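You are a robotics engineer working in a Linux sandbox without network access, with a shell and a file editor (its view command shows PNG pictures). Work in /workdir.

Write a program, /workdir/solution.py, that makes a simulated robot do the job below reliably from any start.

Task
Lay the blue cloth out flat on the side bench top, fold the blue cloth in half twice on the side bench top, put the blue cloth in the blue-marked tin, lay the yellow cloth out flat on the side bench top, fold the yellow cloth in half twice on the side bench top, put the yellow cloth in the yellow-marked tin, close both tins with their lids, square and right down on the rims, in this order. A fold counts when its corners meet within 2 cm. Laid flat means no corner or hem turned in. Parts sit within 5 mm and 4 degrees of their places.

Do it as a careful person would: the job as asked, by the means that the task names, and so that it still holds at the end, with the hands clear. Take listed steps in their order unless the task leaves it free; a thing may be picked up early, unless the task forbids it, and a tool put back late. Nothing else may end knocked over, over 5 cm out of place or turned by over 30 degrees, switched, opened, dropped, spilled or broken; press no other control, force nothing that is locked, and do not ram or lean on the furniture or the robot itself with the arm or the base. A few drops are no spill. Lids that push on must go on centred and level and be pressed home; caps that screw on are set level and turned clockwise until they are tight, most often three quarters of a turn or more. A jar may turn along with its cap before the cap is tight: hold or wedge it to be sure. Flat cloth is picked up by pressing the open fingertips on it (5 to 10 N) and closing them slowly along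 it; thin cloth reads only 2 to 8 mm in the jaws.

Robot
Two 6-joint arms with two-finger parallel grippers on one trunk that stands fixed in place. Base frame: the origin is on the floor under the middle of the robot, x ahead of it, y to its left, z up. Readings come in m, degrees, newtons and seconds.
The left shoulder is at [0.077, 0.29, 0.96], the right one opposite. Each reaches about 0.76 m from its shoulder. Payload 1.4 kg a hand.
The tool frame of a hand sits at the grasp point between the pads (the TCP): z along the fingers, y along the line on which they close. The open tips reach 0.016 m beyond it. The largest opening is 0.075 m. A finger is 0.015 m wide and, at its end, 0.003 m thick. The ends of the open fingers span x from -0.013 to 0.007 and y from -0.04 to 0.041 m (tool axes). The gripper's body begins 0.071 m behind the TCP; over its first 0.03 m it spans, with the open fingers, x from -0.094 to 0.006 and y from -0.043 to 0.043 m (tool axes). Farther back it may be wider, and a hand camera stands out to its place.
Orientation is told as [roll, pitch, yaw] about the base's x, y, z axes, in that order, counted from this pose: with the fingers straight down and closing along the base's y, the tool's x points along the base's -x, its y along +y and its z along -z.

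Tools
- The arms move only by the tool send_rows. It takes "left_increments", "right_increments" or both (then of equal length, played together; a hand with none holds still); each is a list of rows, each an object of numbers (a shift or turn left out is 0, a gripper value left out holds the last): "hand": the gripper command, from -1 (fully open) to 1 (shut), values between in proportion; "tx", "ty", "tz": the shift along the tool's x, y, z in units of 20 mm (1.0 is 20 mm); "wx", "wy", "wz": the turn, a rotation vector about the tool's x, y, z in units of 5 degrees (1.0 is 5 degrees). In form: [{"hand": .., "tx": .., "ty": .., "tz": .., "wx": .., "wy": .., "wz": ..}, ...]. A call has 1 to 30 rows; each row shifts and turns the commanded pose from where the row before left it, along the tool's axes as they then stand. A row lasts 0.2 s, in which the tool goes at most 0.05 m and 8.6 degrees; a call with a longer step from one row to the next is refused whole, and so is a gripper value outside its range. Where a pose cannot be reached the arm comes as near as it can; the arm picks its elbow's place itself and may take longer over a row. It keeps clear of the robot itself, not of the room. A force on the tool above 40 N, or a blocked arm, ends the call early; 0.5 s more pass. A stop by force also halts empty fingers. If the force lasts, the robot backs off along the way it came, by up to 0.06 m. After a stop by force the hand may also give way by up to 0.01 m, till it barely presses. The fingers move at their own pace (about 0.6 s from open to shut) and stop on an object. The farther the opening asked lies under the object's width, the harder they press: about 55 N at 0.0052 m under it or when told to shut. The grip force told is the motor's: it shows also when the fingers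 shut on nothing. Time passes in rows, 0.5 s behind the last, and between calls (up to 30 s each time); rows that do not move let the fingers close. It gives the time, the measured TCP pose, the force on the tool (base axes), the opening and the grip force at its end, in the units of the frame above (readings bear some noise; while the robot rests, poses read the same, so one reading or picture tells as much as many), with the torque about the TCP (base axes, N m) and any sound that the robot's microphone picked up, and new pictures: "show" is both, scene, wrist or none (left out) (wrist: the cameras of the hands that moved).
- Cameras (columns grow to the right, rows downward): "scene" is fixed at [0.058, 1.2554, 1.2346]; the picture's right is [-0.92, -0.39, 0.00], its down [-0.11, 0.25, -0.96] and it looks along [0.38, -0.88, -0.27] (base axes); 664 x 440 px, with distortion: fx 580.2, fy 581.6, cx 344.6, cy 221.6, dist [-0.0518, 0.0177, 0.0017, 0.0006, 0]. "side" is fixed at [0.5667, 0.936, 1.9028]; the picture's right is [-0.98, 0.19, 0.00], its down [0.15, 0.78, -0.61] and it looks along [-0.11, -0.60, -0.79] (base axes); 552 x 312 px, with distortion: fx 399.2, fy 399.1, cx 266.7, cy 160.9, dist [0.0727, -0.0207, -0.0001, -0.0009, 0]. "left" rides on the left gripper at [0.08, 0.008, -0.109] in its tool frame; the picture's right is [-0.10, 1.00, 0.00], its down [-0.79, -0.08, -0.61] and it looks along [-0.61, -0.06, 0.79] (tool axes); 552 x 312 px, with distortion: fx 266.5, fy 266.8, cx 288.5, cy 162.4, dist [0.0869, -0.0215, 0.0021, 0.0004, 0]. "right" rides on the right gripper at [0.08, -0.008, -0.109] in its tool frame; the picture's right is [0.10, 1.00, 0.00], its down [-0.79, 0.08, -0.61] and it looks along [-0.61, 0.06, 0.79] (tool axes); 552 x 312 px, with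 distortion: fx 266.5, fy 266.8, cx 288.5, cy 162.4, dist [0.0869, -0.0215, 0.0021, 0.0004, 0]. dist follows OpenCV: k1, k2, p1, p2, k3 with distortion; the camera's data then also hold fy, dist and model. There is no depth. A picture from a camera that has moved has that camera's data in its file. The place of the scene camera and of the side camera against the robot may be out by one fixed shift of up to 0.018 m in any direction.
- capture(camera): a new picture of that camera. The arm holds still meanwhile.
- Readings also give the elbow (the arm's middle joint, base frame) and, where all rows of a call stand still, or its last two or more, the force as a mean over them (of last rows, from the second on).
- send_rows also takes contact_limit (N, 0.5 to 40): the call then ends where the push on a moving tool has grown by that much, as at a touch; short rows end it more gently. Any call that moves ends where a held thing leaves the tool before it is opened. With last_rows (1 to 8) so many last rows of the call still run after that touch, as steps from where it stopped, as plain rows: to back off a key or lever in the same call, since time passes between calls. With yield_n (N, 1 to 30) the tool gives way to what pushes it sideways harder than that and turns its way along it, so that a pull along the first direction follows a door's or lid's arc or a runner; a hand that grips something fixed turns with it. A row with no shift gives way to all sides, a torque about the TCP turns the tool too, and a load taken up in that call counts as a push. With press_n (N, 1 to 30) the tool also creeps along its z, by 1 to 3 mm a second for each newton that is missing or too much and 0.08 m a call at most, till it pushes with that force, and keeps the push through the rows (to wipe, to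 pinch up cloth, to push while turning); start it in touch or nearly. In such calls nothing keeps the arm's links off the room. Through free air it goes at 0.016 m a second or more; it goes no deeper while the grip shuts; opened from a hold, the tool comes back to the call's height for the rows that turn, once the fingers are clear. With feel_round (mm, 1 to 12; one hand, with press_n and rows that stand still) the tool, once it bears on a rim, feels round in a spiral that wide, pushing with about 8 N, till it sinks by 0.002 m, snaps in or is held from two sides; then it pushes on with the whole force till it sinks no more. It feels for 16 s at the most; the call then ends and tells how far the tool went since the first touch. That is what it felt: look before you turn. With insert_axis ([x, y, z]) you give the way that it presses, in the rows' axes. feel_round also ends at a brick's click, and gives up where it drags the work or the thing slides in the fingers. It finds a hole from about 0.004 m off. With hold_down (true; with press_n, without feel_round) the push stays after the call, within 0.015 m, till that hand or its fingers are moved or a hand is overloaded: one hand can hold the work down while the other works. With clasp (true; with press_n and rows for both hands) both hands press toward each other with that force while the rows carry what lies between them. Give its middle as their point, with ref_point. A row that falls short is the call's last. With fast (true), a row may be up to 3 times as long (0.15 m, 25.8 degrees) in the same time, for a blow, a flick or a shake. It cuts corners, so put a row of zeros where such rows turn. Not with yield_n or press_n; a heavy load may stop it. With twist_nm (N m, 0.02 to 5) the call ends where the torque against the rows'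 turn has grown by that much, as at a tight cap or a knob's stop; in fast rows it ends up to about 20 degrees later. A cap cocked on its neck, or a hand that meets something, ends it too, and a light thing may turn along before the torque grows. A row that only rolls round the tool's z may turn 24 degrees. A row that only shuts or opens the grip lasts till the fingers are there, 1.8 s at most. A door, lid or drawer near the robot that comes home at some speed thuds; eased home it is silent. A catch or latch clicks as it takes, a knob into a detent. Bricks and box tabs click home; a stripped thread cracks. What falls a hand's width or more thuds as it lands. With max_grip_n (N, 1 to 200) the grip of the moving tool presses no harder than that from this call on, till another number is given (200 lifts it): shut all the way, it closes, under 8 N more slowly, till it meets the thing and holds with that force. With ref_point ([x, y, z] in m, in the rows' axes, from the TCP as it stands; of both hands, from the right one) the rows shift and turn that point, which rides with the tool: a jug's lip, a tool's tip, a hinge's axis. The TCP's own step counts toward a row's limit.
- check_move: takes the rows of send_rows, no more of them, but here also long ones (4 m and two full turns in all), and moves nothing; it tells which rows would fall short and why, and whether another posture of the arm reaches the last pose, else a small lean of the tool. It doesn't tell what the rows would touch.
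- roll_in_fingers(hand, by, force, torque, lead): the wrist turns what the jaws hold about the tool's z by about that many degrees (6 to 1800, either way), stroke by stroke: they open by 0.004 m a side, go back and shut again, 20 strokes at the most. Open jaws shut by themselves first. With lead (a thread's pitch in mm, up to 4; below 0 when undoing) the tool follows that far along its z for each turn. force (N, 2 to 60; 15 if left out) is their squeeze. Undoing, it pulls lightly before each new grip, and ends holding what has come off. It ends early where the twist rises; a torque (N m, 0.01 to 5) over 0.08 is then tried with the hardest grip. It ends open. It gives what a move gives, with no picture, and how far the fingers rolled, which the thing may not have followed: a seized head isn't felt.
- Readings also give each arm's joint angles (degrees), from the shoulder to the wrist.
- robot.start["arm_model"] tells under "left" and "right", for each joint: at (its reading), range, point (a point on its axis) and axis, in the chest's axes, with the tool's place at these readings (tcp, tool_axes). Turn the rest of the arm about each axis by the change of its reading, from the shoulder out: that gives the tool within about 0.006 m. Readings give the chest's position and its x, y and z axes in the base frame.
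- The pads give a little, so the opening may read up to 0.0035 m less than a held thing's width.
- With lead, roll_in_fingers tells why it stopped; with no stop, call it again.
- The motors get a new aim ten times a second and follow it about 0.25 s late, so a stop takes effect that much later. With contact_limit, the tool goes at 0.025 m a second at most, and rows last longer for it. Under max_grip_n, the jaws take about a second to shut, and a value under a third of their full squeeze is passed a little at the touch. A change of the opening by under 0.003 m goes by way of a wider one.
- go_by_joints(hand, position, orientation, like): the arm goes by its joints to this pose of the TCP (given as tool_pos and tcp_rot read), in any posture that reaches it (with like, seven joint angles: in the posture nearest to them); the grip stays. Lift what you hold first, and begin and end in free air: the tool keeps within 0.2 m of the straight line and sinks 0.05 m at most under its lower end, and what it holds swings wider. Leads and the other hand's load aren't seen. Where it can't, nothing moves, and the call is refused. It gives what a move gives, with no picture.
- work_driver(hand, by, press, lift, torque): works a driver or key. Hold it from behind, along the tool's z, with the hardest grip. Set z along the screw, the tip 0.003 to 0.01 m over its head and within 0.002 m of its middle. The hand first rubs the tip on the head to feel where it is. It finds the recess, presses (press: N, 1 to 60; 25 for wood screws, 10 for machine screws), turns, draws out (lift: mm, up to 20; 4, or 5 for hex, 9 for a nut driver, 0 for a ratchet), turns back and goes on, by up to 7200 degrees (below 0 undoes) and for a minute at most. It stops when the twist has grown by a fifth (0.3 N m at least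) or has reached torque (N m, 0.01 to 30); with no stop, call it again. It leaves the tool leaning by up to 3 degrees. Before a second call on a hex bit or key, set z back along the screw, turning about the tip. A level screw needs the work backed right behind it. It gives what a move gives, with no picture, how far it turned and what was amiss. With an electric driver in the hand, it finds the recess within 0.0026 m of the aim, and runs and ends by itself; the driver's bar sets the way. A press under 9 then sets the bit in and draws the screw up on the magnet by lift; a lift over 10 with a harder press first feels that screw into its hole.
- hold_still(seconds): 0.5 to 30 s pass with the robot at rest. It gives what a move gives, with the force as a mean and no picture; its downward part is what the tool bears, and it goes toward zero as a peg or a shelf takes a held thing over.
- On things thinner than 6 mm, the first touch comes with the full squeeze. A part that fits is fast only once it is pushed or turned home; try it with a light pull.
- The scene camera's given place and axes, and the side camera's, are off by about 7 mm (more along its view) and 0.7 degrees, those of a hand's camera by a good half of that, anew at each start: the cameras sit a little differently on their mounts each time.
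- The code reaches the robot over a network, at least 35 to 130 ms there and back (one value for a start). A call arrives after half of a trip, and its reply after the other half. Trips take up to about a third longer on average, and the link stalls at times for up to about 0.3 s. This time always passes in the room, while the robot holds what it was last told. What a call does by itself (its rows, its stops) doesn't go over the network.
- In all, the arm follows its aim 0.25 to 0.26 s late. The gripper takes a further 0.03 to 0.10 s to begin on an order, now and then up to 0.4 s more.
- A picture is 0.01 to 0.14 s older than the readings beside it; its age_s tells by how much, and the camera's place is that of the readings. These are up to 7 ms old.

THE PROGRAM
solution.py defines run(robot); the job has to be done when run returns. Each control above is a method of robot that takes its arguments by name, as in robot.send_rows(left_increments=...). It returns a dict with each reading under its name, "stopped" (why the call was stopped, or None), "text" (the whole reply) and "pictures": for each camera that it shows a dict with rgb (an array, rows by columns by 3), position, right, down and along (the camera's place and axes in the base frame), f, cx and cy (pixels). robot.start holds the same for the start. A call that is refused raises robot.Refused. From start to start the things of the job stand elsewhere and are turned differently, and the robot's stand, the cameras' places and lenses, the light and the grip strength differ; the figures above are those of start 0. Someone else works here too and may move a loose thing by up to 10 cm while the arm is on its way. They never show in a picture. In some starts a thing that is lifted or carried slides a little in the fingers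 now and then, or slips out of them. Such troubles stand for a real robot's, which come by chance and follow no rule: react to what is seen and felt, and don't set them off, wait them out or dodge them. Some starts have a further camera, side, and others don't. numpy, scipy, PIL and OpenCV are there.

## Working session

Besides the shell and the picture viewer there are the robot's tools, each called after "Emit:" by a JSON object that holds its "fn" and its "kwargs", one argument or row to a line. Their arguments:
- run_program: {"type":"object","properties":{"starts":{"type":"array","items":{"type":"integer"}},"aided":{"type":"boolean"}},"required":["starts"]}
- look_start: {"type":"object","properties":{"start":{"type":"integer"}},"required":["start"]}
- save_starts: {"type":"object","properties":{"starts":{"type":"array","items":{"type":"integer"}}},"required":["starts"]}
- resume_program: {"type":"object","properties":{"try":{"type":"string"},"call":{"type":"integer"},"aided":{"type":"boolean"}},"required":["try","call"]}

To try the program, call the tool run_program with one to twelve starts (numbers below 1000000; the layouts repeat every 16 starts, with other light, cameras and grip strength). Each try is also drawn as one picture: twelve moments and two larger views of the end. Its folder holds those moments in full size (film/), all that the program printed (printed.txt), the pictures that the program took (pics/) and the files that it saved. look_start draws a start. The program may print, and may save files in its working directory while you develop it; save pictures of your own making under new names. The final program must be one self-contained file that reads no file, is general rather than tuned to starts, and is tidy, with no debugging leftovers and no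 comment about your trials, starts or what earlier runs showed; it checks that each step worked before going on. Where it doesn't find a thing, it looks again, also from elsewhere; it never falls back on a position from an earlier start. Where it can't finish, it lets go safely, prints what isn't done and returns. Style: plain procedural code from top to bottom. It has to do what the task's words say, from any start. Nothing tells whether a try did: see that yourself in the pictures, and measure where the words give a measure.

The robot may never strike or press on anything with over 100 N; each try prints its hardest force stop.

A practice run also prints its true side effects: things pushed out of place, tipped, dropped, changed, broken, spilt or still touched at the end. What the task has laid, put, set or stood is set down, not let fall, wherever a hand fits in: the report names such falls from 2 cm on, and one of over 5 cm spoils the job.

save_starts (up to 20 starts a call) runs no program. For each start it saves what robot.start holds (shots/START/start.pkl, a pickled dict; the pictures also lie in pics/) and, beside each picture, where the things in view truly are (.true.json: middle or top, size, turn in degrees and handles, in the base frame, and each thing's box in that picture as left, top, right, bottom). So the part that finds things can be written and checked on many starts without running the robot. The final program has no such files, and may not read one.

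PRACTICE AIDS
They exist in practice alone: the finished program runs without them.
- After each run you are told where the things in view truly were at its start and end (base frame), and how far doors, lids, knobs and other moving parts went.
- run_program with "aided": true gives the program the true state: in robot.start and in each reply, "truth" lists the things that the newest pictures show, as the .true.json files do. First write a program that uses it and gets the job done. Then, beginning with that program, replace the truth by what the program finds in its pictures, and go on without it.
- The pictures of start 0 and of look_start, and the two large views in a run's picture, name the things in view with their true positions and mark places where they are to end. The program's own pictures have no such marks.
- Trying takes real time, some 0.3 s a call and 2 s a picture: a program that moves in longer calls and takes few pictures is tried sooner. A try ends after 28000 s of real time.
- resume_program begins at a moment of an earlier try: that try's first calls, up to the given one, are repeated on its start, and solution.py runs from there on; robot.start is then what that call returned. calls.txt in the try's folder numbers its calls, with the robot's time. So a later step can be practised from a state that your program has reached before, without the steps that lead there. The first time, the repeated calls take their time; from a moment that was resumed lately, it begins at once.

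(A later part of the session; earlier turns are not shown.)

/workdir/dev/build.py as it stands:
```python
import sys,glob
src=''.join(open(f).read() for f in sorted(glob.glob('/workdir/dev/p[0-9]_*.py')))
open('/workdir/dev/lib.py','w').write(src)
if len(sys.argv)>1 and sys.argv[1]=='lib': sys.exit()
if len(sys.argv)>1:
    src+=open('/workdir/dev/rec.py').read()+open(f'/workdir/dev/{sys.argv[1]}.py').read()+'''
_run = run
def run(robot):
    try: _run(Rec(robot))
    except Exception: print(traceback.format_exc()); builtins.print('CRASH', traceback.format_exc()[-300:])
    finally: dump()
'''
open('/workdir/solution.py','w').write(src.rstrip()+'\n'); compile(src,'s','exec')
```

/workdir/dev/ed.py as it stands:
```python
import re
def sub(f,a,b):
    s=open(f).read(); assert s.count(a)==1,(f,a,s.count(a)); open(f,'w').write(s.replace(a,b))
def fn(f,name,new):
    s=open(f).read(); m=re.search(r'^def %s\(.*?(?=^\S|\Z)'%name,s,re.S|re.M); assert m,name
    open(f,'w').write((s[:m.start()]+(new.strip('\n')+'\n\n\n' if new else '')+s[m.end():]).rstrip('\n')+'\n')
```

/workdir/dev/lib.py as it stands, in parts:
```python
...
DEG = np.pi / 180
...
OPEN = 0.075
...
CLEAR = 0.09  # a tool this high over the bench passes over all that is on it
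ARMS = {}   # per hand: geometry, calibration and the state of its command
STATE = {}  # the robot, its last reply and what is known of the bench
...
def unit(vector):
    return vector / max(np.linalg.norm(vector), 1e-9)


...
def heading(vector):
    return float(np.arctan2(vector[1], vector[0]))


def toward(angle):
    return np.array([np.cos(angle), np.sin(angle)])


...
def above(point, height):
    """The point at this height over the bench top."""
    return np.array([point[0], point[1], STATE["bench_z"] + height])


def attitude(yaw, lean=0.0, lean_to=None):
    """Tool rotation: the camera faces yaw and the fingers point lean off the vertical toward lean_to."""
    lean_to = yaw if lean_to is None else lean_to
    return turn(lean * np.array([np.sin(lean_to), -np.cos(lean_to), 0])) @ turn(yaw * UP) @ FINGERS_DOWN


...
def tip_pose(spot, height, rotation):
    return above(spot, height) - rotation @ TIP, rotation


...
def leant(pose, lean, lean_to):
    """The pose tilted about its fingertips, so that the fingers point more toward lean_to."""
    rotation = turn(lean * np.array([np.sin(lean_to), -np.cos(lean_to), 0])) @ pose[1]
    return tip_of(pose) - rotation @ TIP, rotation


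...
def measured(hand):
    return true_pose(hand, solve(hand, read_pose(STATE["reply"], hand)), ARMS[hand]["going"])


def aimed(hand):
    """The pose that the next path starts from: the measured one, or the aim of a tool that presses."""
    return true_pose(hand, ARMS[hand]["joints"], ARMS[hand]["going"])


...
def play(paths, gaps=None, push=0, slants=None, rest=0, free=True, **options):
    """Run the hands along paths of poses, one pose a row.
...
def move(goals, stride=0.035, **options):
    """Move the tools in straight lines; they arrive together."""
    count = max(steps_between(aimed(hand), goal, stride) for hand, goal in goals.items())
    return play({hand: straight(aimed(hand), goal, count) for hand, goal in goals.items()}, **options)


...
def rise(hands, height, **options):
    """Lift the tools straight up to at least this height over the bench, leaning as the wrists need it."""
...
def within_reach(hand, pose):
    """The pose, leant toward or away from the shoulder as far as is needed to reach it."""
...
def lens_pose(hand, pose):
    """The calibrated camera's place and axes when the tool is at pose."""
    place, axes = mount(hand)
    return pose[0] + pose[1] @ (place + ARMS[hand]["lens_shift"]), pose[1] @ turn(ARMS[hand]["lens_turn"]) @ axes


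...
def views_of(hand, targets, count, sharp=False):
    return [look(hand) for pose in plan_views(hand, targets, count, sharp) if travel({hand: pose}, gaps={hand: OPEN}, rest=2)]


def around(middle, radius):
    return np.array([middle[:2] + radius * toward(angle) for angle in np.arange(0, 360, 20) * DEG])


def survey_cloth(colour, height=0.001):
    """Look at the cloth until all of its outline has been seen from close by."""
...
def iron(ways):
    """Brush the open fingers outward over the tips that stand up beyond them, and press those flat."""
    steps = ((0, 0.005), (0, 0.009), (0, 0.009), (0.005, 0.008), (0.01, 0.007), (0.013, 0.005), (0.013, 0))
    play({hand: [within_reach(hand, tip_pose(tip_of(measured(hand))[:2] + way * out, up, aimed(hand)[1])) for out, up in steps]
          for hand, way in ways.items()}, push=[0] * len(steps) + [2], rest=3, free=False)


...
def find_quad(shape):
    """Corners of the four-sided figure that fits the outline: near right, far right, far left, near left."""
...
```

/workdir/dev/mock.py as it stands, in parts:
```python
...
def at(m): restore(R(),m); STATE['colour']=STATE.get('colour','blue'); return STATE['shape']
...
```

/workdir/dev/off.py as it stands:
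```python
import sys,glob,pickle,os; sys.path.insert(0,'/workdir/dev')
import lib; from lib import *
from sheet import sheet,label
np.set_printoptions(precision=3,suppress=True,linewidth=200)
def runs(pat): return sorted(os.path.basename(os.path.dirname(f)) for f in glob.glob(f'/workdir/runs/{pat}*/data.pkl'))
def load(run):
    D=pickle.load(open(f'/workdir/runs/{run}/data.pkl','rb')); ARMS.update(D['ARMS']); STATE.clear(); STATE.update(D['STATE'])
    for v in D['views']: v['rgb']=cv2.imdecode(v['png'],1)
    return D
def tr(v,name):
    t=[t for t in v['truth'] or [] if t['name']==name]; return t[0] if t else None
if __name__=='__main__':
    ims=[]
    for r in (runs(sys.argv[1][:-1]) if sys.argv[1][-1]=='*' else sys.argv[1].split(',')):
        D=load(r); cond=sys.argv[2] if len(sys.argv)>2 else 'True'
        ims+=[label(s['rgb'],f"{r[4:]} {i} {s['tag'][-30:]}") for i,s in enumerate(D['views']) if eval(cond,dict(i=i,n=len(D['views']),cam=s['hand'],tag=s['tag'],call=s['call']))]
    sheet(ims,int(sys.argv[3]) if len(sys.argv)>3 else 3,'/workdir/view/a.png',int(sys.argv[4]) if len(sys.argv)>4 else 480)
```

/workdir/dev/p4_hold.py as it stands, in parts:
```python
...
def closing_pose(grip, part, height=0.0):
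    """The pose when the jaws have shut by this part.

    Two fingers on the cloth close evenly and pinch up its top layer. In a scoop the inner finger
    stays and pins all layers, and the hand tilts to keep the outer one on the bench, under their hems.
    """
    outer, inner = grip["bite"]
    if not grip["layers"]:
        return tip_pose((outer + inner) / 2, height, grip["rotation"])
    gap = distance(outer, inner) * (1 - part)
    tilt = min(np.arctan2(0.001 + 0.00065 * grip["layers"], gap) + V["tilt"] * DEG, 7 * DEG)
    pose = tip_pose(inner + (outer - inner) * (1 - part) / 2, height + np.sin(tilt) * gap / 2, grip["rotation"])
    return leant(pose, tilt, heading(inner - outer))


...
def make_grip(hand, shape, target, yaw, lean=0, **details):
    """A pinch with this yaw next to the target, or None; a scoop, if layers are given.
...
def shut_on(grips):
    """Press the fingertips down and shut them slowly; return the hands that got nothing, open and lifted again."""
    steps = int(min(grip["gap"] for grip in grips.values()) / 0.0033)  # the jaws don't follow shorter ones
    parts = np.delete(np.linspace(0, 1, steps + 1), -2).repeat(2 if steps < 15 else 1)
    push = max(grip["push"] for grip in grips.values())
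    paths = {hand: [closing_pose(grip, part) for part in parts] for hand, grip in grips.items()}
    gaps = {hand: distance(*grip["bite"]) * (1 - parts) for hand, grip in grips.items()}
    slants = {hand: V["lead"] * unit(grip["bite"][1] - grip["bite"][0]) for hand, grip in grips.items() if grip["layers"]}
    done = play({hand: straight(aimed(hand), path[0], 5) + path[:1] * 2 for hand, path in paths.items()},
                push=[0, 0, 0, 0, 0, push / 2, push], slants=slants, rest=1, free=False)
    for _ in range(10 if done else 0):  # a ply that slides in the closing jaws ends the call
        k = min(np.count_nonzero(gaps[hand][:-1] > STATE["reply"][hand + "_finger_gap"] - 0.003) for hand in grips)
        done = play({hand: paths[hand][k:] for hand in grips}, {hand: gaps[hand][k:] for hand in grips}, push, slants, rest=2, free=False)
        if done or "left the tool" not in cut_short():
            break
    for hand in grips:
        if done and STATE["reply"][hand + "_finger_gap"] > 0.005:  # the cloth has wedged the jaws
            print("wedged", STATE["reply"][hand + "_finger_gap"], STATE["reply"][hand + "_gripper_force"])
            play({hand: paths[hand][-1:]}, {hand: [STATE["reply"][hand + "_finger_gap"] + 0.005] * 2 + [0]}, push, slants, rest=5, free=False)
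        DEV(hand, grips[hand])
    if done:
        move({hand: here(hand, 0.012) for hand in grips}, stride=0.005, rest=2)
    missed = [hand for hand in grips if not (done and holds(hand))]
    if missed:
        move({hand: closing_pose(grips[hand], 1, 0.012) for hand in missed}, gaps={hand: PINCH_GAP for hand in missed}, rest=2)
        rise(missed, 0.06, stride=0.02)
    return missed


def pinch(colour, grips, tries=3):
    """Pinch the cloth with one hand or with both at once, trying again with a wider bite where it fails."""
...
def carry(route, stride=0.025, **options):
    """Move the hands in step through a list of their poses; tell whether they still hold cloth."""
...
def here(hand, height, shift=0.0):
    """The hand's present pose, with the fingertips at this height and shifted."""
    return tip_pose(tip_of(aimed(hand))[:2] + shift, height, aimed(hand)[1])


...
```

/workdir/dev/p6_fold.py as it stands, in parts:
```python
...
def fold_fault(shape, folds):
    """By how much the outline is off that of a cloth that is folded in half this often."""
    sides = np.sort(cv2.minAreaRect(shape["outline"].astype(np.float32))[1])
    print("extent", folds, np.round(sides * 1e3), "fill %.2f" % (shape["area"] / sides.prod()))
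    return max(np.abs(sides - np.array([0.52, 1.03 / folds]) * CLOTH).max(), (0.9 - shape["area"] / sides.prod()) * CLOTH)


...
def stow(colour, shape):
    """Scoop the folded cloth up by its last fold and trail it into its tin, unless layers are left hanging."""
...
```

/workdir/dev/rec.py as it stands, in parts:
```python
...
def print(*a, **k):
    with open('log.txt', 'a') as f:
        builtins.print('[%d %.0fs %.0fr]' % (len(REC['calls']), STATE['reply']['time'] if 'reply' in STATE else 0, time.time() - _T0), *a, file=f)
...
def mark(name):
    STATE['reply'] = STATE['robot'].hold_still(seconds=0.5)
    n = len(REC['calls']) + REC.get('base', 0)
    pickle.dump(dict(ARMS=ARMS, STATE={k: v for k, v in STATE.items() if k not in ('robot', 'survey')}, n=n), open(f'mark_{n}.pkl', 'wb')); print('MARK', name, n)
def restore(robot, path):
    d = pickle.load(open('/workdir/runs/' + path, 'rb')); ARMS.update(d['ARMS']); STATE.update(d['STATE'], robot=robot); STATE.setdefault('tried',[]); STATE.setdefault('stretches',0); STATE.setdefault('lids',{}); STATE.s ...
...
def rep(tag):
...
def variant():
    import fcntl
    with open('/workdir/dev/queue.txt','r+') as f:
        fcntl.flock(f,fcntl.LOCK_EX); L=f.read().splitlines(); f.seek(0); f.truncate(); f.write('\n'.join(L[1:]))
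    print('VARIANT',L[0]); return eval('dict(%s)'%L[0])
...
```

```bash
cd /workdir/dev; ./M 067 16 19 26 | cut -c1-175
```

```text
== 067_start16
[80] S 0.3
[126] S 0.39 P 1 cost 6.8 ISNT True True
[156] S 0.35 P 1 cost 11.3
[205] S 0.49 P -1 cost 4.9
[247] S 0.75 P -1 cost 4.4
[289] S 0.74 P -1 cost 4.8
[330] S 0.88 top 17 sides [230 223 220 225.] diag [336 298.] z [4 1 1 3.]
[331] flat? area 0.96 [20 10 19 3 5 32.] [118 115 105 168.] [12 14 4 11.] P 1 cost 3.2 ISNT True True
[361] S 0.86 top 21 sides [203 209 223 234.] diag [321 293.] z [1 1 1 3.]
[362] flat? area 0.93 [16 36 8 16 19 36.] [114 116 123 164.] [12 22 17 16.] P -1 cost 5.0
[404] S 0.92 top 14 sides [236 219 229 218.] diag [331 307.] z [5 1 1 3.]
[405] flat? area 1.01 [12 2 19 6 6 22.] [103 106 112 166.] [ 9 10 4 9.] P 1 cost 3.1 ISNT True True
[437] S 0.89 top 20 sides [205 211 227 224.] diag [311 302.] z [1 1 1 3.]
[438] flat? area 0.96 [13 37 14 14 27 29.] [ 98 116 143 171.] [13 21 20 14.] P -1 cost 6.0
[479] S 0.9 top 19 sides [234 218 225 192.] diag [326 288.] z [3 1 1 3.]
[480] flat? area 0.97 [12 5 46 8 11 40.] [117 142 118 158.] [11 23 6 10.] P 1 cost 4.5 ISNT True True
[510] S 0.83 top 26 sides [201 182 228 199.] diag [284 289.] z [1 1 1 3.]
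[511] flat? area 0.90 [ 8 24 37 56 42 46.] [115 129 174 156.] [23 31 33 27.] P -1 cost 6.6
== 067_start19
[80] S 0.39
[111] S 0.41 P -1 cost 9.5
[155] S 0.31 P 1 cost 12.4
[221] S 0.3 P -1 cost 10.4
[273] S 0.68 P 1 cost 1.1
[328] S 0.95 top 12 sides [236 232 220 244.] diag [337 322.] z [3 1 1 2.]
[329] flat? area 1.02 [ 6 -4 19 1 14 2.] [169 115 112 111.] [10 -1 -1 2.] P 1 cost 1.7 ISNT True True
[358] S 0.94 top 14 sides [229 234 227 233.] diag [337 315.] z [3 1 1 2.]
[359] flat? area 1.02 [ 4 8 12 8 21 2.] [168 107 110 114.] [8 5 8 3.] P -1 cost 4.3
[401] S 0.93 top 14 sides [221 235 235 237.] diag [330 325.] z [6 1 1 2.]
[402] flat? area 1.00 [ 6 5 4 22 13 13.] [126 109 111 98.] [ 5 4 9 10.]
[417] stroked ('r', ([0.3 , 0.14]), 27, ' 13,2.7 F -4,3') ('l', ([0.49, 0.16]), 27, ' 10,-1.0 F -5,6 ')
[433] S 0.96 top 8 sides [243 234 235 236.] diag [340 329.] z [3 1 1 3.]
[434] flat? area 1.03 [ 2 3 4 -4 7 -3.] [127 112 111 113.] [ 3 0 -0 -4.]
[457] hang pairs 25 [238,164,34]+[23,-10,1] 12 [255,-73,43]+[2,-11,-5] top 149 0.16 [259,155,139]1.8 [263,-69,140]1.5
[462] fold1 pairs 11 [327,157,4]+[3,-10,-3] 22 [339,-85,1]+[17,-14,0] top 27 0.49
[478] S 0.49
[479] extent 1 [127 255.] fill 0.93
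[493] pinched pairs 25 [299,107,6]+[19,16,-5] 24 [329,-59,1]+[15,-19,0] top 47 0.41 [367,29,10]3.7
[495] hang all 49 at [361,168] [[-25,5,39],[0,-10,44],[22,-3,26],[3,8,29]] top 158 0.1 [379,163,138]3.5
[497] hangs [(np.int64(124), np.int64(122), np.int64(13844))]
[501] fold2 all 62 at [338,86] [[-32,-5,5],[13,-26,2],[25,17,1],[-6,14,1]] top 41 0.27
[513] S 0.27
[514] extent 2 [130 133.] fill 0.88
[527] pinched all 57 at [334,103] [[-32,3,5],[13,-31,1],[23,13,1],[-5,14,1]] top 46 0.22 [390,45,10]3.2
[529] hang all 57 at [357,59] [[-31,4,69],[8,-18,89],[26,10,74],[-3,4,66]] top 184 0.14 [394,56,148]3.2
[529] hang wanted 75
[531] hangs [(np.int64(106), np.int64(154), np.int64(13460))]
[537] stowed all 59 at [544,-179] [[-29,11,8],[11,-32,7],[25,8,5],[-7,13,5]] top 46 0.26
[537] tin [ 583 -210.]
[555] S 0.36 P -1 cost 6.4
== 067_start26
[80] S 0.26
[108] S 0.25 P 1 cost 11.1 ISNT True False
[125] S 0.25 P 1 cost 11.4
[141] move cut short: out of reach
[142] move cut short: out of reach
[144] move cut short: out of reach
[159] S 0.25 P 1 cost 13.3
[206] S 0.56 P -1 cost 6.4
[251] S 0.71 P 1 cost 6.1 ISNT True True
[284] S 0.68 P -1 cost 11.5
[331] S 0.62 P -1 cost 5.0
[376] S 0.83 top 21 sides [159 196 222 219.] diag [271 288.] z [16 1 1 21.]
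[377] flat? area 0.88 [12 10 18 88 37 55.] [132 117 153 174.] [15 14 24 34.] P 1 cost 5.6
[420] S 0.85 top 19 sides [190 202 208 215.] diag [286 290.] z [ 8 1 1 11.]
[421] flat? area 0.94 [28 12 36 20 31 37.] [107 127 131 124.] [29 24 16 24.]
[434] stroked ('r', ([ 0.36, -0.09]), 23, ' 17,-0.3 F -2,2') ('l', ([0.52, 0.13]), 31, ' 22,-1.1 F -3,6 ')
[443] stroked ('r', ([ 0.54, -0.08]), 34, ' 22,-3.0 F -5,4 ') ('l', ([0.33, 0.09]), 34, ' 19,2.2 F -2,3')
[457] S 0.89 top 16 sides [204 212 240 221.] diag [326 293.] z [ 1 1 1 10.]
[458] flat? area 0.96 [18 4 2 16 26 2.] [107 147 131 112.] [10 2 10 9.]
[469] stroked ('r', ([ 0.36, -0.09]), 25, ' 17,-0.5 F -4,3') ('l', ([0.53, 0.13]), 29, ' 21,-1.2 F -3,4')
[483] S 0.97 top 13 sides [212 224 244 227.] diag [322 318.] z [1 1 1 9.]
[484] flat? area 1.04 [10 -4 0 7 1 8.] [125 149 127 101.] [ 0 -2 -2 7.]
[505] hang pairs 19 [279,154,51]+[-1,-17,9] 5 [264,-77,33]+[1,-4,-2] top 154 0.12 [259,154,136]2.3 [264,-80,140]1.7
[510] fold1 pairs 23 [344,150,1]+[15,-17,0] 6 [335,-88,1]+[4,-5,0] top 14 0.51
[526] S 0.51
[527] extent 1 [125 253.] fill 0.94
[539] pinched pairs 33 [317,97,1]+[31,12,0] 12 [333,-65,2]+[2,-12,-1] top 41 0.41 [375,24,5]2.5
[541] hang all 35 at [360,151] [[-14,-2,58],[-6,-5,48],[2,-2,27],[17,9,47]] top 167 0.1 [378,151,139]2.5
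[543] hangs [(np.int64(126), np.int64(138), np.int64(14696))]
[547] fold2 all 49 at [346,70] [[-14,-5,1],[6,-27,1],[-1,23,1],[8,9,3]] top 26 0.27
[560] S 0.27
[561] extent 2 [135 138.] fill 0.84
[572] move cut short: out of reach
[575] pinched all 48 at [337,90] [[-16,-13,1],[9,-23,1],[-1,24,1],[8,12,3]] top 37 0.21 [381,36,0]3.0
[577] hang all 34 at [329,43] [[-10,-4,71],[-7,-7,65],[3,0,39],[14,10,59]] top 170 0.1 [369,55,134]2.7
[577] hang wanted 77
[579] hangs [(np.int64(118), np.int64(126), np.int64(11444))]
```

```bash
cd /workdir/dev; cat stat1.py stat2.py over.py ortho.py; python3 stat2.py 067 | tail -30
```

```text
from ortho import *
import re
out=[]
for r in runs(sys.argv[1]):
    D=load(r); S=surveys(D); log=open(f'/workdir/runs/{r}/log.txt').read().splitlines(); L=[(int(l[1:].split()[0]),l.split('] ',1)[1]) for l in log if l[0]=='[']
    prev=None
    for s in S:
        V=[D['views'][i] for i in s[0]]; col=s[1][0]; call=V[-1]['call']
        ev=[t for c,t in L if prev and prev[0]<c<=call]
        if prev and not any(t.startswith(('laid','  stroked','  pinch')) for t in ev): prev=(call,prev[1]); continue
        sh=cloth_shape(V,*s[1],**s[2]); t=[x for x in (tr(v,col+' cloth') for v in V) if x]
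        if sh is None or not t: continue
        read_hems(sh,V,col); c=mine(t[-1]['own_corners']); d=off_outline(sh,c)*1e3; z=(np.array(t[-1]['own_corners'])[:,2]-.73)*1e3
        out.append(dict(run=r,call=call,ids=s[0],args=s[1:3],c=c,z=z,open=t[-1]['lies_open'],col=col,d=d))
        if any(t.startswith('laid') for t in ev) and any(t.startswith('plan') for t in ev):
            P={m[1]:(int(m[2]),int(m[3])) for t in ev if (m:=re.match(r'  pinch (\w+) .*corner (\d) off (\d+)',t))}; held={k:o for k,o in P.values()}
            pl=[t for t in ev if t.startswith('plan')][0]
            print(r[9:],call,'w'+pl.split()[2],pl[-3:-1],'%.2f'%t[-1]['lies_open'],' | '.join('%s %.0f>%.0f%s'%('H%d'%held[k] if k in held else 'b',prev[1][k],d[k],'^' if z[k]>2.5 else '') for k in range(4)))
        prev=(call,d)
pickle.dump(out,open(f'/tmp/states_{sys.argv[1]}.pkl','wb'))
from off import *
import re,collections
rows=[]
for pat in sys.argv[1:]:
  for r in runs(pat):
    D=pickle.load(open(f'/workdir/runs/{r}/data.pkl','rb')); C=D['calls']
    for l in open(f'/workdir/runs/{r}/log.txt'):
        m=re.match(r'\[(\d+) .*  pinch (\w+) .*yaw (\S+) lean (\S+) .* off (\S+) gap (\S+) tilt (\S+) outer \S+,(\S+) inner.* F \S+,(\S+)',l)
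        if not m: continue
        k=int(m[1])-1; h=m[2]; stops=0
        while not ('approach' in C[k]['by'] and C[k]['name']=='send_rows'): stops+=bool(C[k]['out'].get('stopped')); k-=1
        rows.append((pat,r[9:],h,round(C[k]['out'][h+'_finger_gap']*1e3),float(m[4]),float(m[5]),float(m[6]),float(m[7]),float(m[8]),float(m[9]),stops,int(m[1])))
def tab(name,f):
    T=collections.defaultdict(list)
    for x in rows: T[f(x)].append(x[6]<.5)
    print(name,' '.join(f'{k}:{sum(v)}/{len(v)}' for k,v in sorted(T.items())))
tab('run',lambda x:x[0]); tab('start',lambda x:x[0][1:]+'.'+x[1]+x[2][0]); tab('gap',lambda x:x[3]//3*3); tab('off',lambda x:min(x[5]//10*10,60) if x[5]==x[5] else -1); tab('tilt',lambda x:round(x[7])); tab('F',lambda x:x[9]//3*3); tab('stops',lambda x:x[10]); tab('hand',lambda x:x[2])
from ortho import *
ims=[]
for spec in sys.argv[1].split(','):
    r,call=spec.split('@'); D=load(r[:3]+'_start'+r[4:]); s=min(surveys(D),key=lambda s:abs(D['views'][s[0][-1]]['call']-int(call)))
    px=int(sys.argv[3]); im,sh,V=ortho(D,s,px=px); mid=(sh['outline'].min(0)+sh['outline'].max(0))/2; half=min(.15,np.ptp(sh['outline'],axis=0).max()/2+0.02)
    for p in sh['outline'][::3]:
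        a,b=px-1-(p-mid+half)/(2*half/px); cv2.circle(im,(int(round(b)),int(round(a))),0,(0,0,0),-1)
    ims.append(label(im,spec))
sheet(ims,int(sys.argv[2]),'/workdir/view/a.png',px)
from off import *
def mine(P):
    P=np.array(P,float); R,t=STATE['fix']; return P[...,:2]@R.T+t
def surveys(D):
    S=[s for s in D['shapes'] if s[3]=='survey_cloth']
    return [s for s,n in zip(S,S[1:]+[None]) if n is None or n[0][0]!=s[0][0]]
def ortho(D,s,half=0.15,px=300):
    V=[D['views'][i] for i in s[0]]; col=s[1][0]; sh=cloth_shape(V,*s[1],**s[2])
    if sh is None: return np.zeros((px,px,3),np.uint8),None,V
    mid=(sh['outline'].min(0)+sh['outline'].max(0))/2; half=min(half,np.ptp(sh['outline'],axis=0).max()/2+0.02); step=2*half/px; P=grid(mid,half,step,0.002)
    W=[];I=[]
    for v in V:
        way=v['place']-P; w=sample(v,np.pad(~grown(ARMS[v['hand']]['fingers'],9)[2:-2,2:-2],2),P)*(way[...,2]*.25**3/(way*way).sum(2)**2)**6
        im=sample(v,v['rgb'],P); im*=170/np.median(v['rgb'][tint(v,col)].max(1)) if tint(v,col).any() else 1
        W.append(w[...,None]); I.append(im)
    im=np.clip((np.array(I)*W).sum(0)/(np.sum(W,0)+1e-20),0,255).astype(np.uint8)[:px,:px].copy()
    t=[tr(v,col+' cloth') for v in V]; t=[x for x in t if x]
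    if t and 'fix' in STATE:
        for c in mine(t[-1]['own_corners']):
            r,cc=(c-P[0,0,:2])/step; cv2.circle(im,(int(cc),int(r)),2,(255,0,0),-1)
    return np.ascontiguousarray(im[::-1,::-1]),sh,V
if __name__=='__main__':
    ims=[]; cols=int(sys.argv[3]); px=int(sys.argv[4])
    for r in (runs(sys.argv[1][:-1]) if sys.argv[1][-1]=='*' else [sys.argv[1][:3]+'_start'+x for x in sys.argv[1][4:].split(',')]):
        D=load(r); S=surveys(D)
        for i,s in enumerate(S):
            if eval(sys.argv[2],dict(i=i,n=len(S),call=D['views'][s[0][-1]]['call'],tag=D['views'][s[0][-1]]['tag'],col=s[1][0])):
                im,sh,V=ortho(D,s,px=px); ims.append(label(im,f"{r[9:]} #{i} [{V[-1]['call']}]"))
    sheet(ims,cols,'/workdir/view/a.png',px)
run 067:9/226
start 67.12l:1/10 67.12r:1/10 67.13l:0/9 67.13r:0/10 67.14l:0/13 67.14r:0/7 67.15l:0/10 67.15r:1/12 67.16l:1/13 67.16r:0/7 67.18l:0/11 67.18r:0/8 67.19l:0/9 67.19r:2/11 67.21l:0/11 67.21r:0/8 67.26l:0/9 67.26r:0/8 67.4l:1/13 67.4r:2/8 67.7l:0/13 67.7r:0/5 67.9l:0/11
gap 33:8/66 39:0/11 42:0/63 45:1/74 48:0/2 51:0/1 57:0/4 63:0/5
off 0.0:2/17 10.0:3/69 20.0:1/58 30.0:1/24 40.0:1/6 50.0:1/15 60:0/37
tilt -2:1/13 -1:3/50 0:3/112 1:1/28 2:1/16 3:0/3 4:0/1 9:0/1 12:0/2
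F 0.0:0/3 3.0:0/5 6.0:0/7 9.0:1/28 12.0:1/67 15.0:3/51 18.0:3/49 21.0:1/15 24.0:0/1
stops 0:5/124 1:3/65 2:1/32 3:0/5
hand left:3/132 right:6/94
```

```bash
cd /workdir/dev; python3 ortho.py '067:13,14,16,21' 'i>=n-8' 8 230; grep -h -B3 "isn't" ../runs/067_start{16,14}/log.txt | cut -c1-150 | head -40
```

```text
[130 262s 458r]    follow [1 0] 0.94
[134 273s 475r]   pinch left [0.47 0.2 ] yaw -59 lean 0 corner 0 off 46 gap 1.6 tilt -0.7 outer -2,-1.1 inner -0,-1.2 F 0,12 T 0.03
[139 282s 495r]    follow [ 9 32] 0.96
[139 282s 495r] the cloth isn't where it was seen True True
--
[334 683s 1161r]    follow [0 0] 0.97
[339 695s 1175r]   pinch left [0.52 0.18] yaw -45 lean 3 corner 0 off 28 gap 1.4 tilt 0.4 outer 1,-2.4 inner 2,-2.4 F 0,10 T 0.01
[344 702s 1188r]    follow [11 26] 0.97
[344 702s 1188r] the cloth isn't where it was seen True True
--
[408 824s 1339r]    follow [2 0] 0.97
[415 839s 1355r]   pinch left [0.52 0.17] yaw -46 lean 3 corner 0 off 30 gap 1.5 tilt 0.5 outer 2,-2.1 inner 3,-2.1 F -0,11 T 0.02
[420 846s 1368r]    follow [10 25] 0.98
[420 846s 1368r] the cloth isn't where it was seen True True
--
[483 962s 1501r]    follow [1 2] 0.98
[488 975s 1515r]   pinch left [0.52 0.16] yaw -62 lean 0 corner 0 off 26 gap 1.8 tilt 0.2 outer 0,-2.5 inner 2,-2.5 F 0,12 T -0.01
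[493 982s 1528r]    follow [16 26] 0.97
[493 982s 1528r] the cloth isn't where it was seen True True
--
[84 163s 339r] plan: way 1 cost 11.4
[87 168s 342r]    follow [2 1] 0.96
[93 179s 362r]    follow [ 6 12] 0.93
[93 179s 362r] the cloth isn't where it was seen True True
--
[116 227s 429r] wedged 0.0076 17.2
[118 234s 444r]   pinch left [0.33 0.41] yaw 53 lean 0 corner 3 off 9 gap 7.0 tilt 2.3 outer 3,-1.0 inner 10,-0.7 F 1,18 T 0.06
[123 244s 465r]    follow [ 0 23] 0.95
[123 244s 465r] the cloth isn't where it was seen True True
--
[148 287s 524r] move cut short: stopped in row 20 (left hand): the held thing left the tool; the commanded pose is now the measured one
[150 289s 529r]   pinch left [0.33 0.43] yaw 41 lean 0 corner 3 off 8 gap 2.0 tilt 1.6 outer 6,-1.0 inner 8,-0.9 F 2,18 T 0.04
[155 299s 552r]    follow [ 4 26] 0.97
[155 299s 552r] the cloth isn't where it was seen True True
--
[178 336s 585r]    follow [0 2] 0.96
[182 348s 608r]   pinch left [0.32 0.45] yaw 44 lean 0 corner 3 off 8 gap 2.0 tilt 1.7 outer 5,-1.5 inner 7,-1.4 F 0,17 T 0.07
[187 358s 631r]    follow [ 7 31] 0.96
[187 358s 631r] the cloth isn't where it was seen True True
--
```

View /workdir/view/a.png

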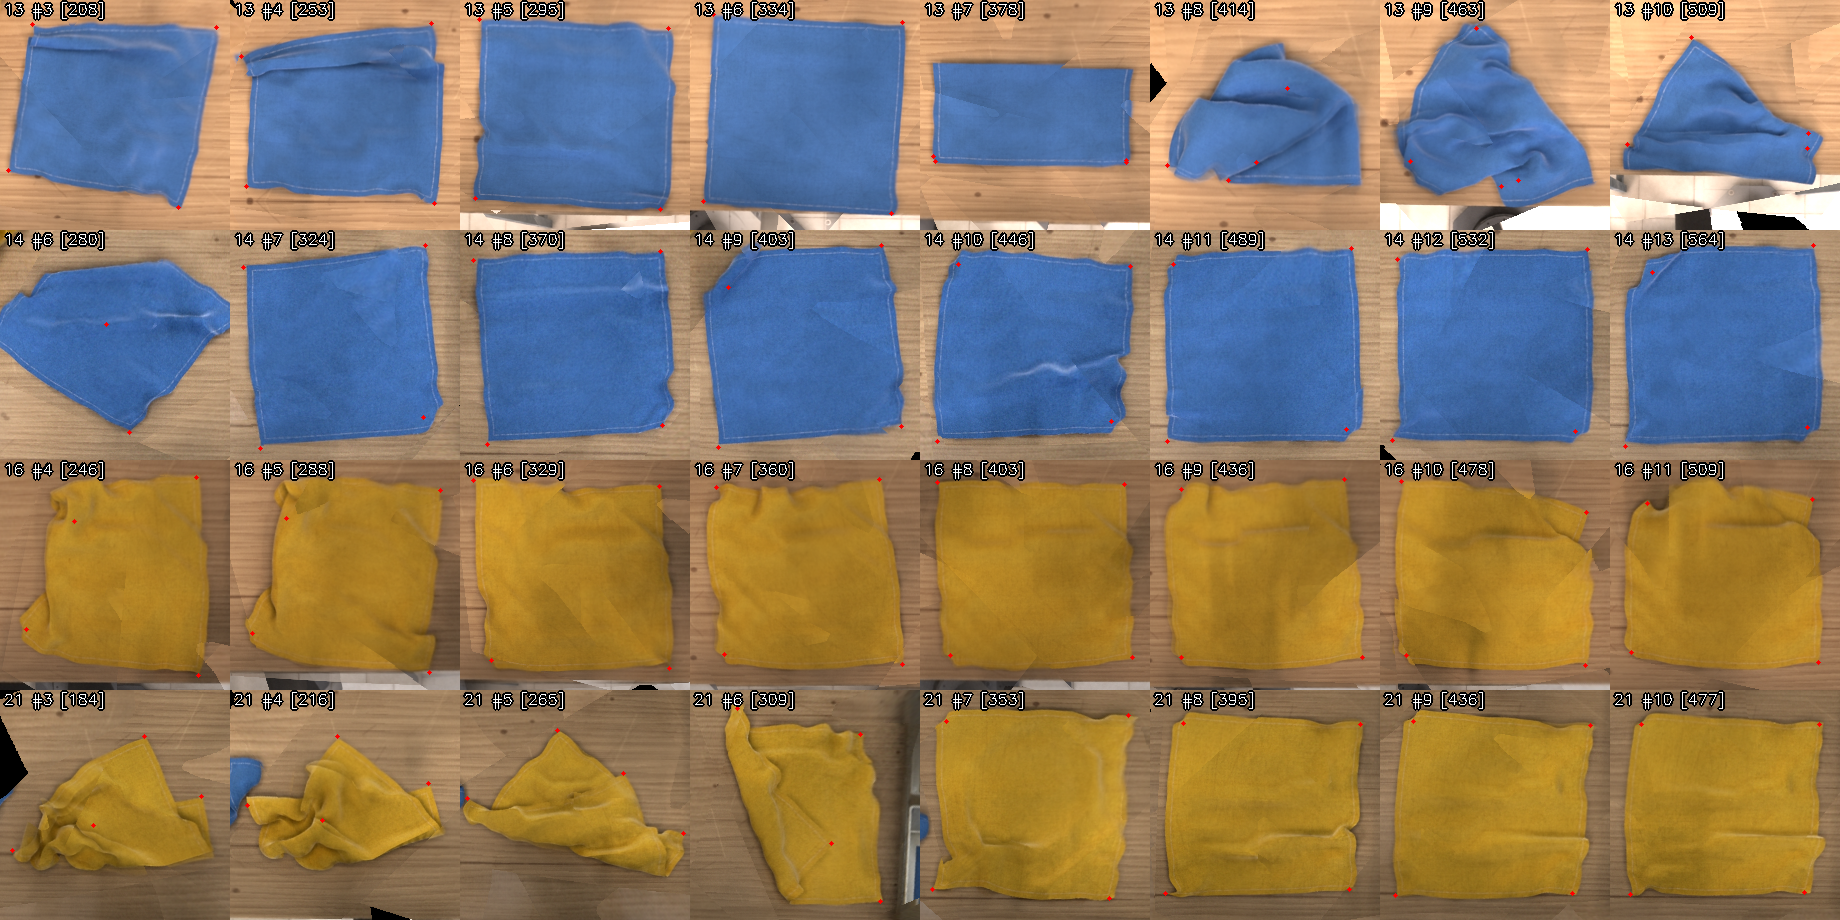

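```bash
cd /workdir/runs; for r in 030_* 046_* 047_* 056_*; do grep -hE "\] (fold1|fold2|stowed|pinched)" $r/log.txt | sed "s/^\[[0-9]* [0-9]*s [0-9]*r\]/${r:0:3}.${r:9}/" | cut -c1-150; done | head -90
```

```text
046.2 fold2 top 37 [[329, 218, 1], [350, 219, 37], [341, 231, 11], [346, 207, 2]] 0.26 []
046.2 stowed top 39 [[373, -200, 8], [391, -173, 18], [398, -176, 5], [376, -180, 5]] 0.25 []
047.0 pinched top 34 [[542, -53, 1], [340, -27, 24], [315, 179, 4], [531, 185, 4]] 0.87 [[326, 158, 6, 0.0019], [342, -26, 14, 0.0016]]
047.0 fold1 top 18 [[346, -64, 1], [346, -44, 6], [338, 178, 1], [335, 171, 1]] 0.49 []
047.0 fold2 top 32 [[361, 176, 31], [352, 186, 19], [343, 190, 1], [338, 179, 1]] 0.26 []
047.1 pinched top 25 [[519, 219, 1], [523, -10, 1], [317, -16, 10], [304, 211, 2]] 0.86 [[318, 189, 6, 0.0017], [316, -3, 12, 0.0017]]
047.1 fold1 top 17 [[318, 230, 3], [341, -5, 1], [351, -3, 2], [329, 236, 3]] 0.46 []
047.1 fold2 top 24 [[320, 238, 1], [324, 232, 20], [306, 232, 16], [329, 245, 6]] 0.28 []
047.1 stowed top 88 [[382, -127, 5], [446, -164, 20], [445, -165, 17], [384, -168, 21]] 0.22 []
047.10 pinched top 26 [[499, -57, 1], [298, -32, 16], [302, 189, 8], [507, 175, 10]] 0.86 [[304, 161, 6, 0.0017], [298, -26, 11, 0.0017]]
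047.10 fold1 top 17 [[334, -62, 1], [351, -52, 7], [330, 173, 10], [324, 168, 1]] 0.49 []
047.10 fold2 top 21 [[333, 182, 20], [336, 184, 5], [327, 168, 9], [326, 167, 1]] 0.26 []
047.10 stowed top 27 [[403, -178, 5], [404, -188, 5], [385, -179, 6], [359, -188, 5]] 0.25 []
047.11 pinched top 22 [[523, 156, 11], [542, -85, 1], [345, -67, 19], [329, 124, 2]] 0.86 [[334, 113, 4, 0.0019], [348, -82, 12, 0.0015]]
047.11 fold1 top 25 [[327, 205, 1], [333, -33, 3], [340, -4, 15], [345, 200, 3]] 0.46 []
047.11 fold2 top 35 [[326, 209, 1], [346, 212, 21], [334, 216, 11], [343, 204, 1]] 0.27 []
047.5 pinched top 30 [[519, 208, 9], [577, -14, 1], [377, -70, 18], [338, 151, 5]] 0.84 [[340, 134, 7, 0.0022], [377, -61, 12, 0.0017]]
047.6 pinched top 32 [[554, -166, 1], [344, -141, 32], [342, 60, 26], [557, 74, 1]] 0.88 [[346, 50, 6, 0.0017], [345, -143, 17, 0.0015]]
047.6 fold1 top 19 [[314, -18, 2], [318, -15, 5], [340, 208, 19], [334, 212, 4]] 0.5 []
047.6 fold2 top 20 [[351, 227, 8], [344, 229, 9], [340, 212, 13], [335, 216, 1]] 0.26 []
047.6 stowed top 65 [[406, -376, 5], [429, -381, 5], [435, -292, 5], [407, -298, 5]] 0.16 []
056.0 fold1 pairs 5 [323,196,5]+[-3,1,4] 14 [334,-52,1]+[0,14,1] top 16 0.5
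056.0 fold2 all 21 at [322,193] [[2,-4,21],[4,4,18],[-3,0,4],[-3,-1,1]] top 39 0.26
056.0 stowed all 24 at [331,-172] [[0,-13,25],[11,1,25],[-6,7,13],[-6,5,10]] top 28 0.26
056.1 fold1 pairs 2 [323,240,1]+[0,-1,2] 16 [344,-3,1]+[-16,-2,0] top 16 0.5
056.1 fold2 all 22 at [329,238] [[-5,0,1],[13,-8,6],[0,10,10],[-7,-1,4]] top 34 0.27
056.1 stowed all 117 at [380,-82] [[-8,-21,5],[-47,-47,5],[9,46,48],[47,22,15]] top 57 0.27
056.2 fold1 pairs 8 [324,208,1]+[7,-1,3] 17 [340,-23,7]+[-14,-10,-3] top 15 0.49
056.2 fold2 all 27 at [333,211] [[-6,8,1],[8,-14,11],[-1,0,23],[-1,7,4]] top 34 0.26
056.2 stowed all 40 at [275,-178] [[-6,14,5],[13,-21,11],[-6,-9,15],[-1,15,8]] top 31 0.27
```

```bash
cd /workdir/runs; for r in 067_start{4,7,9,12,13,14,15,18,21}; do grep -hE "\] (fold1|fold2|stowed|pinched|hang )" $r/log.txt | sed "s/^\[\([0-9]*\) [0-9]*s [0-9]*r\]/${r:9}@\1/" | cut -c1-150; done; sed -n '/^def second_fold/,/^def stow/p' ../old/p6_e.py
```

```text
12@456 hang pairs 27 [288,191,39]+[-26,-1,-7] 5 [262,-38,33]+[3,-4,2] top 153 0.09 [261,190,137]1.6 [263,-43,140]1.6
12@461 fold1 pairs 7 [334,188,1]+[-4,-6,0] 9 [341,-52,1]+[-7,-5,0] top 19 0.51
12@492 pinched pairs 43 [333,167,1]+[-22,-37,0] 8 [340,-28,1]+[-6,-5,0] top 36 0.42 [377,58,5]2.3
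12@494 hang all 94 at [356,206] [[8,-6,43],[-3,-4,48],[-36,4,82],[30,5,15]] top 174 0.13 [377,189,139]2.3
12@500 fold2 all 65 at [335,117] [[12,-7,2],[-1,-13,3],[-26,-15,1],[16,34,1]] top 30 0.3
13@358 hang pairs 9 [266,173,33]+[-8,-3,-2] 3 [269,-66,33]+[-3,-1,1] top 155 0.09 [261,167,139]2.0 [263,-67,139]2.0
13@363 fold1 pairs 9 [344,166,1]+[-7,-3,5] 3 [339,-78,2]+[-3,0,0] top 15 0.53
13@394 pinched pairs 7 [340,146,1]+[-5,-3,4] 28 [338,-64,4]+[-14,24,-2] top 35 0.43 [377,40,6]8.2
13@396 hang pairs 144 [362,185,1]+[74,-123,0] 15 [358,179,32]+[2,-11,10] top 160 0.16 [377,163,136]8.2
13@402 fold2 pairs 62 [353,165,1]+[-15,-60,1] 79 [429,48,1]+[-73,30,0] top 37 0.32
15@421 hang pairs 32 [268,201,35]+[-30,-5,9] 10 [275,-39,32]+[-10,-3,-1] top 154 0.11 [262,194,138]1.7 [262,-37,139]2.0
15@426 fold1 pairs 11 [336,191,1]+[-1,-5,10] 7 [337,-52,1]+[-3,-5,3] top 19 0.47
15@455 pinched pairs 23 [331,162,1]+[-2,-17,15] 8 [335,-26,1]+[-8,1,1] top 40 0.37 [373,64,6]2.3
15@457 hang all 44 at [359,205] [[3,12,32],[0,21,50],[-5,-20,36],[2,-12,42]] top 172 0.12 [377,193,137]2.3
15@463 fold2 all 60 at [349,116] [[5,28,1],[0,8,13],[-13,-29,1],[8,-8,1]] top 43 0.26
15@490 pinched all 66 at [347,134] [[4,31,1],[0,11,17],[-11,-34,1],[7,-7,1]] top 55 0.22 [396,69,9]8.3
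15@492 hang all 69 at [347,93] [[6,0,50],[0,20,75],[-10,-11,116],[3,-10,95]] top 192 0.1 [398,82,147]8.3
15@492 hang wanted 77
def second_fold(colour, shape):
    """Lift the doubled cloth by the middles of its crease and of its lower hem, and lay it down."""
    corners = outline_corners(shape)
    hem, crease = side_middle(shape, corners[[0, 3]]), side_middle(shape, corners[[1, 2]])
    yaw = heading(corners[2] + corners[3] - corners[0] - corners[1]) - np.pi / 2
    grips = dict(left=make_grip("left", shape, crease, yaw, -12, margin=V["cm"], aloft=V["aloft"], gap=V["cg"], drift=toward(yaw) * V["pull"]),
                 right=make_grip("right", shape, hem, yaw, 27, margin=V["nm"], gap=V["ng"], peel=V["peel"]))
    print("grips", [g and (round(g["yaw"] / DEG), round(np.arccos(-g["rotation"][2, 2]) / DEG)) for g in grips.values()])
    if not (all(grips.values()) and tilted_away("left", grips)):
        return False
    plan = dict(grips=grips, first="left", line=toward(45 * DEG), run=0.14, taut=V["taut"],
                rotations={hand: turn((45 * DEG - yaw) * UP) @ grip["rotation"] for hand, grip in grips.items()})
    if not pinch_both(colour, plan):
        return False
    rep("pinched")
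    look("right")
    carry([{hand: here(hand, 0.05) for hand in HANDS}], stride=0.012, rest=2)
    look("right")
    c = np.array(rep("lifted")["own_corners"]); d = np.linalg.norm(c[:, None] - c, axis=2) + np.eye(4)
    if V["stop"] or d.min(1).min() > 0.022: return 0/0
    return lay_doubled(plan, np.array(V["mid"]), toward(-45 * DEG))


def stow(colour, shape):
```

```bash
cd /workdir; ls -lt old | head -20; grep -h MARK runs/067_start13/log.txt | tail -6; ls runs/056_start0; for f in old/p6_d.py; do sed -n '/^def second_fold/,$p' $f; done
```

```text
total 192
-rw-r--r-- 1 agent agent  5443 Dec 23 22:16 p6_f.py
-rw-r--r-- 1 agent agent 12669 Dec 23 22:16 p5_f.py
-rw-r--r-- 1 agent agent 16844 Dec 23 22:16 p4_f.py
-rw-r--r-- 1 agent agent 10596 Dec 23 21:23 p5_d.py
-rw-r--r-- 1 agent agent 17081 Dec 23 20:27 p4_e.py
-rw-r--r-- 1 agent agent  5999 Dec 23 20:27 p6_e.py
-rw-r--r-- 1 agent agent  4877 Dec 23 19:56 p6_d.py
-rw-r--r-- 1 agent agent  4877 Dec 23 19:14 p6_c.py
-rw-r--r-- 1 agent agent  8287 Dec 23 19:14 p5_c.py
-rw-r--r-- 1 agent agent 15839 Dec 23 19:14 p4_c.py
-rw-r--r-- 1 agent agent  6356 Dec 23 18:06 p5_b.py
-rw-r--r-- 1 agent agent 15873 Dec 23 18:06 p4_b.py
-rw-r--r-- 1 agent agent  6853 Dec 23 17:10 p6_tuft.py
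-rw-r--r-- 1 agent agent  6472 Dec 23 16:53 p6_fold.py
-rw-r--r-- 1 agent agent  6356 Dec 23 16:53 p5_flat.py
-rw-r--r-- 1 agent agent 14956 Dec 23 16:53 p4_hold.py
[297 622s 1086r] MARK round 297
[336 689s 1146r] MARK round 336
[380 765s 1230r] MARK round 380
[416 834s 1325r] MARK round 416
[465 936s 1519r] MARK round 465
[511 1030s 1665r] MARK round 511
calls.txt
data.pkl
film
film.png
log.txt
mark_244.pkl
mark_282.pkl
mark_309.pkl
mark_343.pkl
mark_68.pkl
pics
printed.txt
solution.py
def second_fold(colour, shape):
    """Turn the right half over on to the left one; the hand rolls so that the hems unfold as it lets go."""
    corners = outline_corners(shape)
    grip = lift_edge("left", colour, shape, corners[0], corners[1], 2, V["f2"], PINCH_GAP)
    if grip is None:
        return False
    start = grip["bite"][1]
    way = unit(corners[3] - corners[0])
    length = 2 * ((corners[0] + corners[3]) / 2 - start) @ way + 0.006
    rotation = attitude(heading(way) - np.pi / 2)
    route = [{"left": leant(tip_pose(start + way * ahead, up, rotation), roll * DEG, heading(-way))} for ahead, up, roll in (
        (0.055, 0.075, 5), (length / 2, 0.088, 20), (length - 0.055, 0.078, 35), (length - 0.022, 0.052, 45),
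        (length - 0.004, 0.025, 45), (length, 0.01, 45), (length + 0.022, 0.03, 45), (length + 0.022, 0.08, 10))]
    if not carry(route[:-2], stride=0.012, rest=1):
        return False
    rep("over")
    move({"left": here("left", 0.016)}, gaps={"left": 0.02}, rest=2, free=False)
    carry(route[-2:], stride=0.012)
    rep("fold2")
    return True


def stow(colour, shape):
    """Take the folded cloth by its last fold and trail it into its tin."""
    corners = outline_corners(shape)
    park(["left"])
    grip = lift_edge("right", colour, shape, corners[0], corners[1], 4, V["f4"], V["g4"])
    if grip is None:
        return False
    spot = STATE["tins"][colour] - [(0.5 - V["f4"]) * CLOTH / 2, 0]
    rotation = within_reach("right", tip_pose(spot, 0.01, attitude(0)))[1]
    route = [{"right": tip_pose(spot + [0, aside], up, rotation)} for aside, up in (
        (0.12, 0.14), (0.055, 0.11), (0.025, 0.085), (0, 0.06), (-0.025, 0.032), (-0.04, 0.012))]
    if not carry([{"right": here("right", 0.1, [0, 0.02])}, {"right": here("right", 0.14, [0, 0.02])}, route[0]], stride=0.02, rest=3):
        return False
    rep("hang")
    look("right")
    if not carry(route[1:], stride=0.01, rest=1):
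        return False
    rep("in")
    look("right")
    slip_off({"right": np.array([0, -0.012])})
    rep("stowed")
    return True
```

```bash
cd /workdir/dev
cp p6_fold.py ../old/p6_g.py; cat x_f2.py; python3 - <<'E'
from ed import *
fn('p6_fold.py','second_fold','''def brush(hand, spot, way):
    """Stroke the fingertips this way over a hem that stands up, and press it flat at the spot."""
    floor = spot[2] - STATE["bench_z"]
    poses = [within_reach(hand, tip_pose(spot[:2] - way * back, floor + up, aimed(hand)[1])) for back, up in (
        (0.04, 0.05), (0.04, 0.03), (0.035, 0.017), (0.028, 0.013), (0.02, 0.012), (0.012, 0.011), (0.005, 0.009), (0, 0.005), (0, 0))]
    move({hand: poses[0]}, gaps={hand: 0}, rest=1)
    play({hand: poses}, push=[0] * len(poses) + [3], rest=3, free=False)
    rise([hand], 0.06, stride=0.02)
    rise([hand], CLEAR, gaps={hand: OPEN})


def second_fold(colour, shape):
    """Scoop up both layers at the right and turn that half over on to the left one."""
    corners = find_quad(shape)
    way = unit(corners[3] - corners[0])
    grip = make_grip("left", shape, corners[0] + V["part"] * (corners[1] - corners[0]), heading(way) - np.pi / 2,
                     gap=V["g2"], layers=2, push=9, hover=0.025)
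    if not (grip and pinch(colour, {"left": grip}, 1)):
        return False
    rep("pinched"); look("left")
    start, rotation = grip["bite"][1], attitude(grip["yaw"])
    length = 2 * ((corners[0] + corners[3]) / 2 - start) @ way + V["over"]
    route = [{"left": leant(tip_pose(start + way * ahead, up, rotation), roll * DEG, heading(-way))} for ahead, up, roll in (
        (0.055, 0.075, 5), (length / 2, 0.088, 20), (length - 0.055, 0.078, 35), (length - 0.022, 0.052, 45),
        (length - 0.004, 0.025, 45), (length, 0.01, 45), (length + 0.022, 0.03, 45), (length + 0.022, 0.06, 0))]
    if not carry(route[:2], stride=0.012, rest=1):
        return False
    rep("half"); look("left")
    if not carry(route[2:-2], stride=0.012, rest=1):
        return False
    rep("over"); look("left")
    move({"left": here("left", 0.016)}, gaps={"left": 0.02}, rest=2, free=False)
    carry(route[-2:], stride=0.012)
    rep("off"); look("left")
    brush("left", above(corners[3] - way * 0.006 + unit(corners[2] - corners[3]) * 0.016, 0.003), way)
    rep("fold2"); look("left")
    return True
''')
sub('p4_hold.py','V["tilt"] * DEG','V["tilt"][grip["layers"] // 4] * DEG')
sub('p4_hold.py','V["lead"] * unit','V["lead"][grip["layers"] // 4] * unit')
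sub('p6_fold.py','''    rep("stowed")
''','''    rep("in"); look("right")
    brush("right", above(tin + 0.05 * (toward(square + np.pi / 2) - toward(square)), 0.006), toward(square + np.pi / 2))
    rep("stowed")
''')
sub('p6_fold.py','''    rep("pinched")
    ends''','''    rep("pinched"); look("right")
    ends''')
E
cat > x_f2.py <<'E'

def OVER(): return False
V=dict(part=.35,g2=.036,over=.004,tilt=(-2.7,0),lead=(.2,.45),g4=.044,stow=1,iron=1)
def run(robot):
    V.update(variant()); restore(robot,V['at']); shape=STATE['shape']; colour=STATE['colour']; rep('start')
    if not second_fold(colour,shape): return
    shape=survey_cloth(colour); STATE['shape']=shape; fold_fault(shape,2); mark('two')
    if V['stow'] and stow(colour,shape): views_of('right',around(STATE['tins'][colour],0.08),2,True)
E
python3 build.py x_f2; echo "at='067_start13/mark_380.pkl'" > queue.txt; python3 mock.py <<'E'
def look(h):
    v=dict(ARMS[h]['lens']); v['place'],v['axes']=lens_pose(h,measured(h)); v['rgb']=np.zeros((312,552,3),np.uint8)+100; v['hand']=h; return v
s=at('067_start13/mark_380.pkl'); print(second_fold('blue',s))
s=at('066_start19/mark_404.pkl'); print(stow('yellow',s))
E
```

```text
def run(robot):
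    global V
    restore(robot,'056_start0/mark_282.pkl'); colour='blue'
    V=dict(hand='left',part=.5,gap=.064,push=9,off=.02,g4=.066,p4=11,stop=0,mid=(.39,.06)); V.update(variant())
    ok=second_fold(colour,STATE['shape']); print('ok',ok)
    if not ok: return
    set_down(colour); rep('fold2'); park(['right'])
    STATE['cloths'][colour]=around(np.array(V['mid']),0.09)
    STATE['shape']=survey_cloth(colour); mark('fold2')
    stow(colour,STATE['shape']); views_of('right',around(STATE['tins'][colour],0.08),2,True)
[0 778s 0r]   pinch left [ 0.38 -0.08] yaw -0 lean 12 corner 0 off nan gap 2.0 tilt 7.0 outer -1,-0.1 inner 1,0.1 F 4,0 T -0.04
[0 780s 0r] pinched no truth
[0 783s 0r] half no truth
[0 786s 0r] over no truth
[0 790s 0r] off no truth
[0 796s 0r] fold2 no truth
[0 796s 0r] True
[0 730s 0r]   pinch right [ 0.37 -0.03] yaw 0 lean 21 corner 0 off nan gap 2.0 tilt 7.0 outer -1,-0.2 inner 1,0.1 F 0,0 T 0.05
[0 732s 0r] pinched no truth
[0 734s 0r] hang no truth
[0 734s 0r] hang wanted 85
[0 738s 0r] hangs []
[0 751s 0r] in no truth
[0 757s 1r] stowed no truth
[0 757s 1r] tin [ 585. -211.]
[0 757s 1r] True
```

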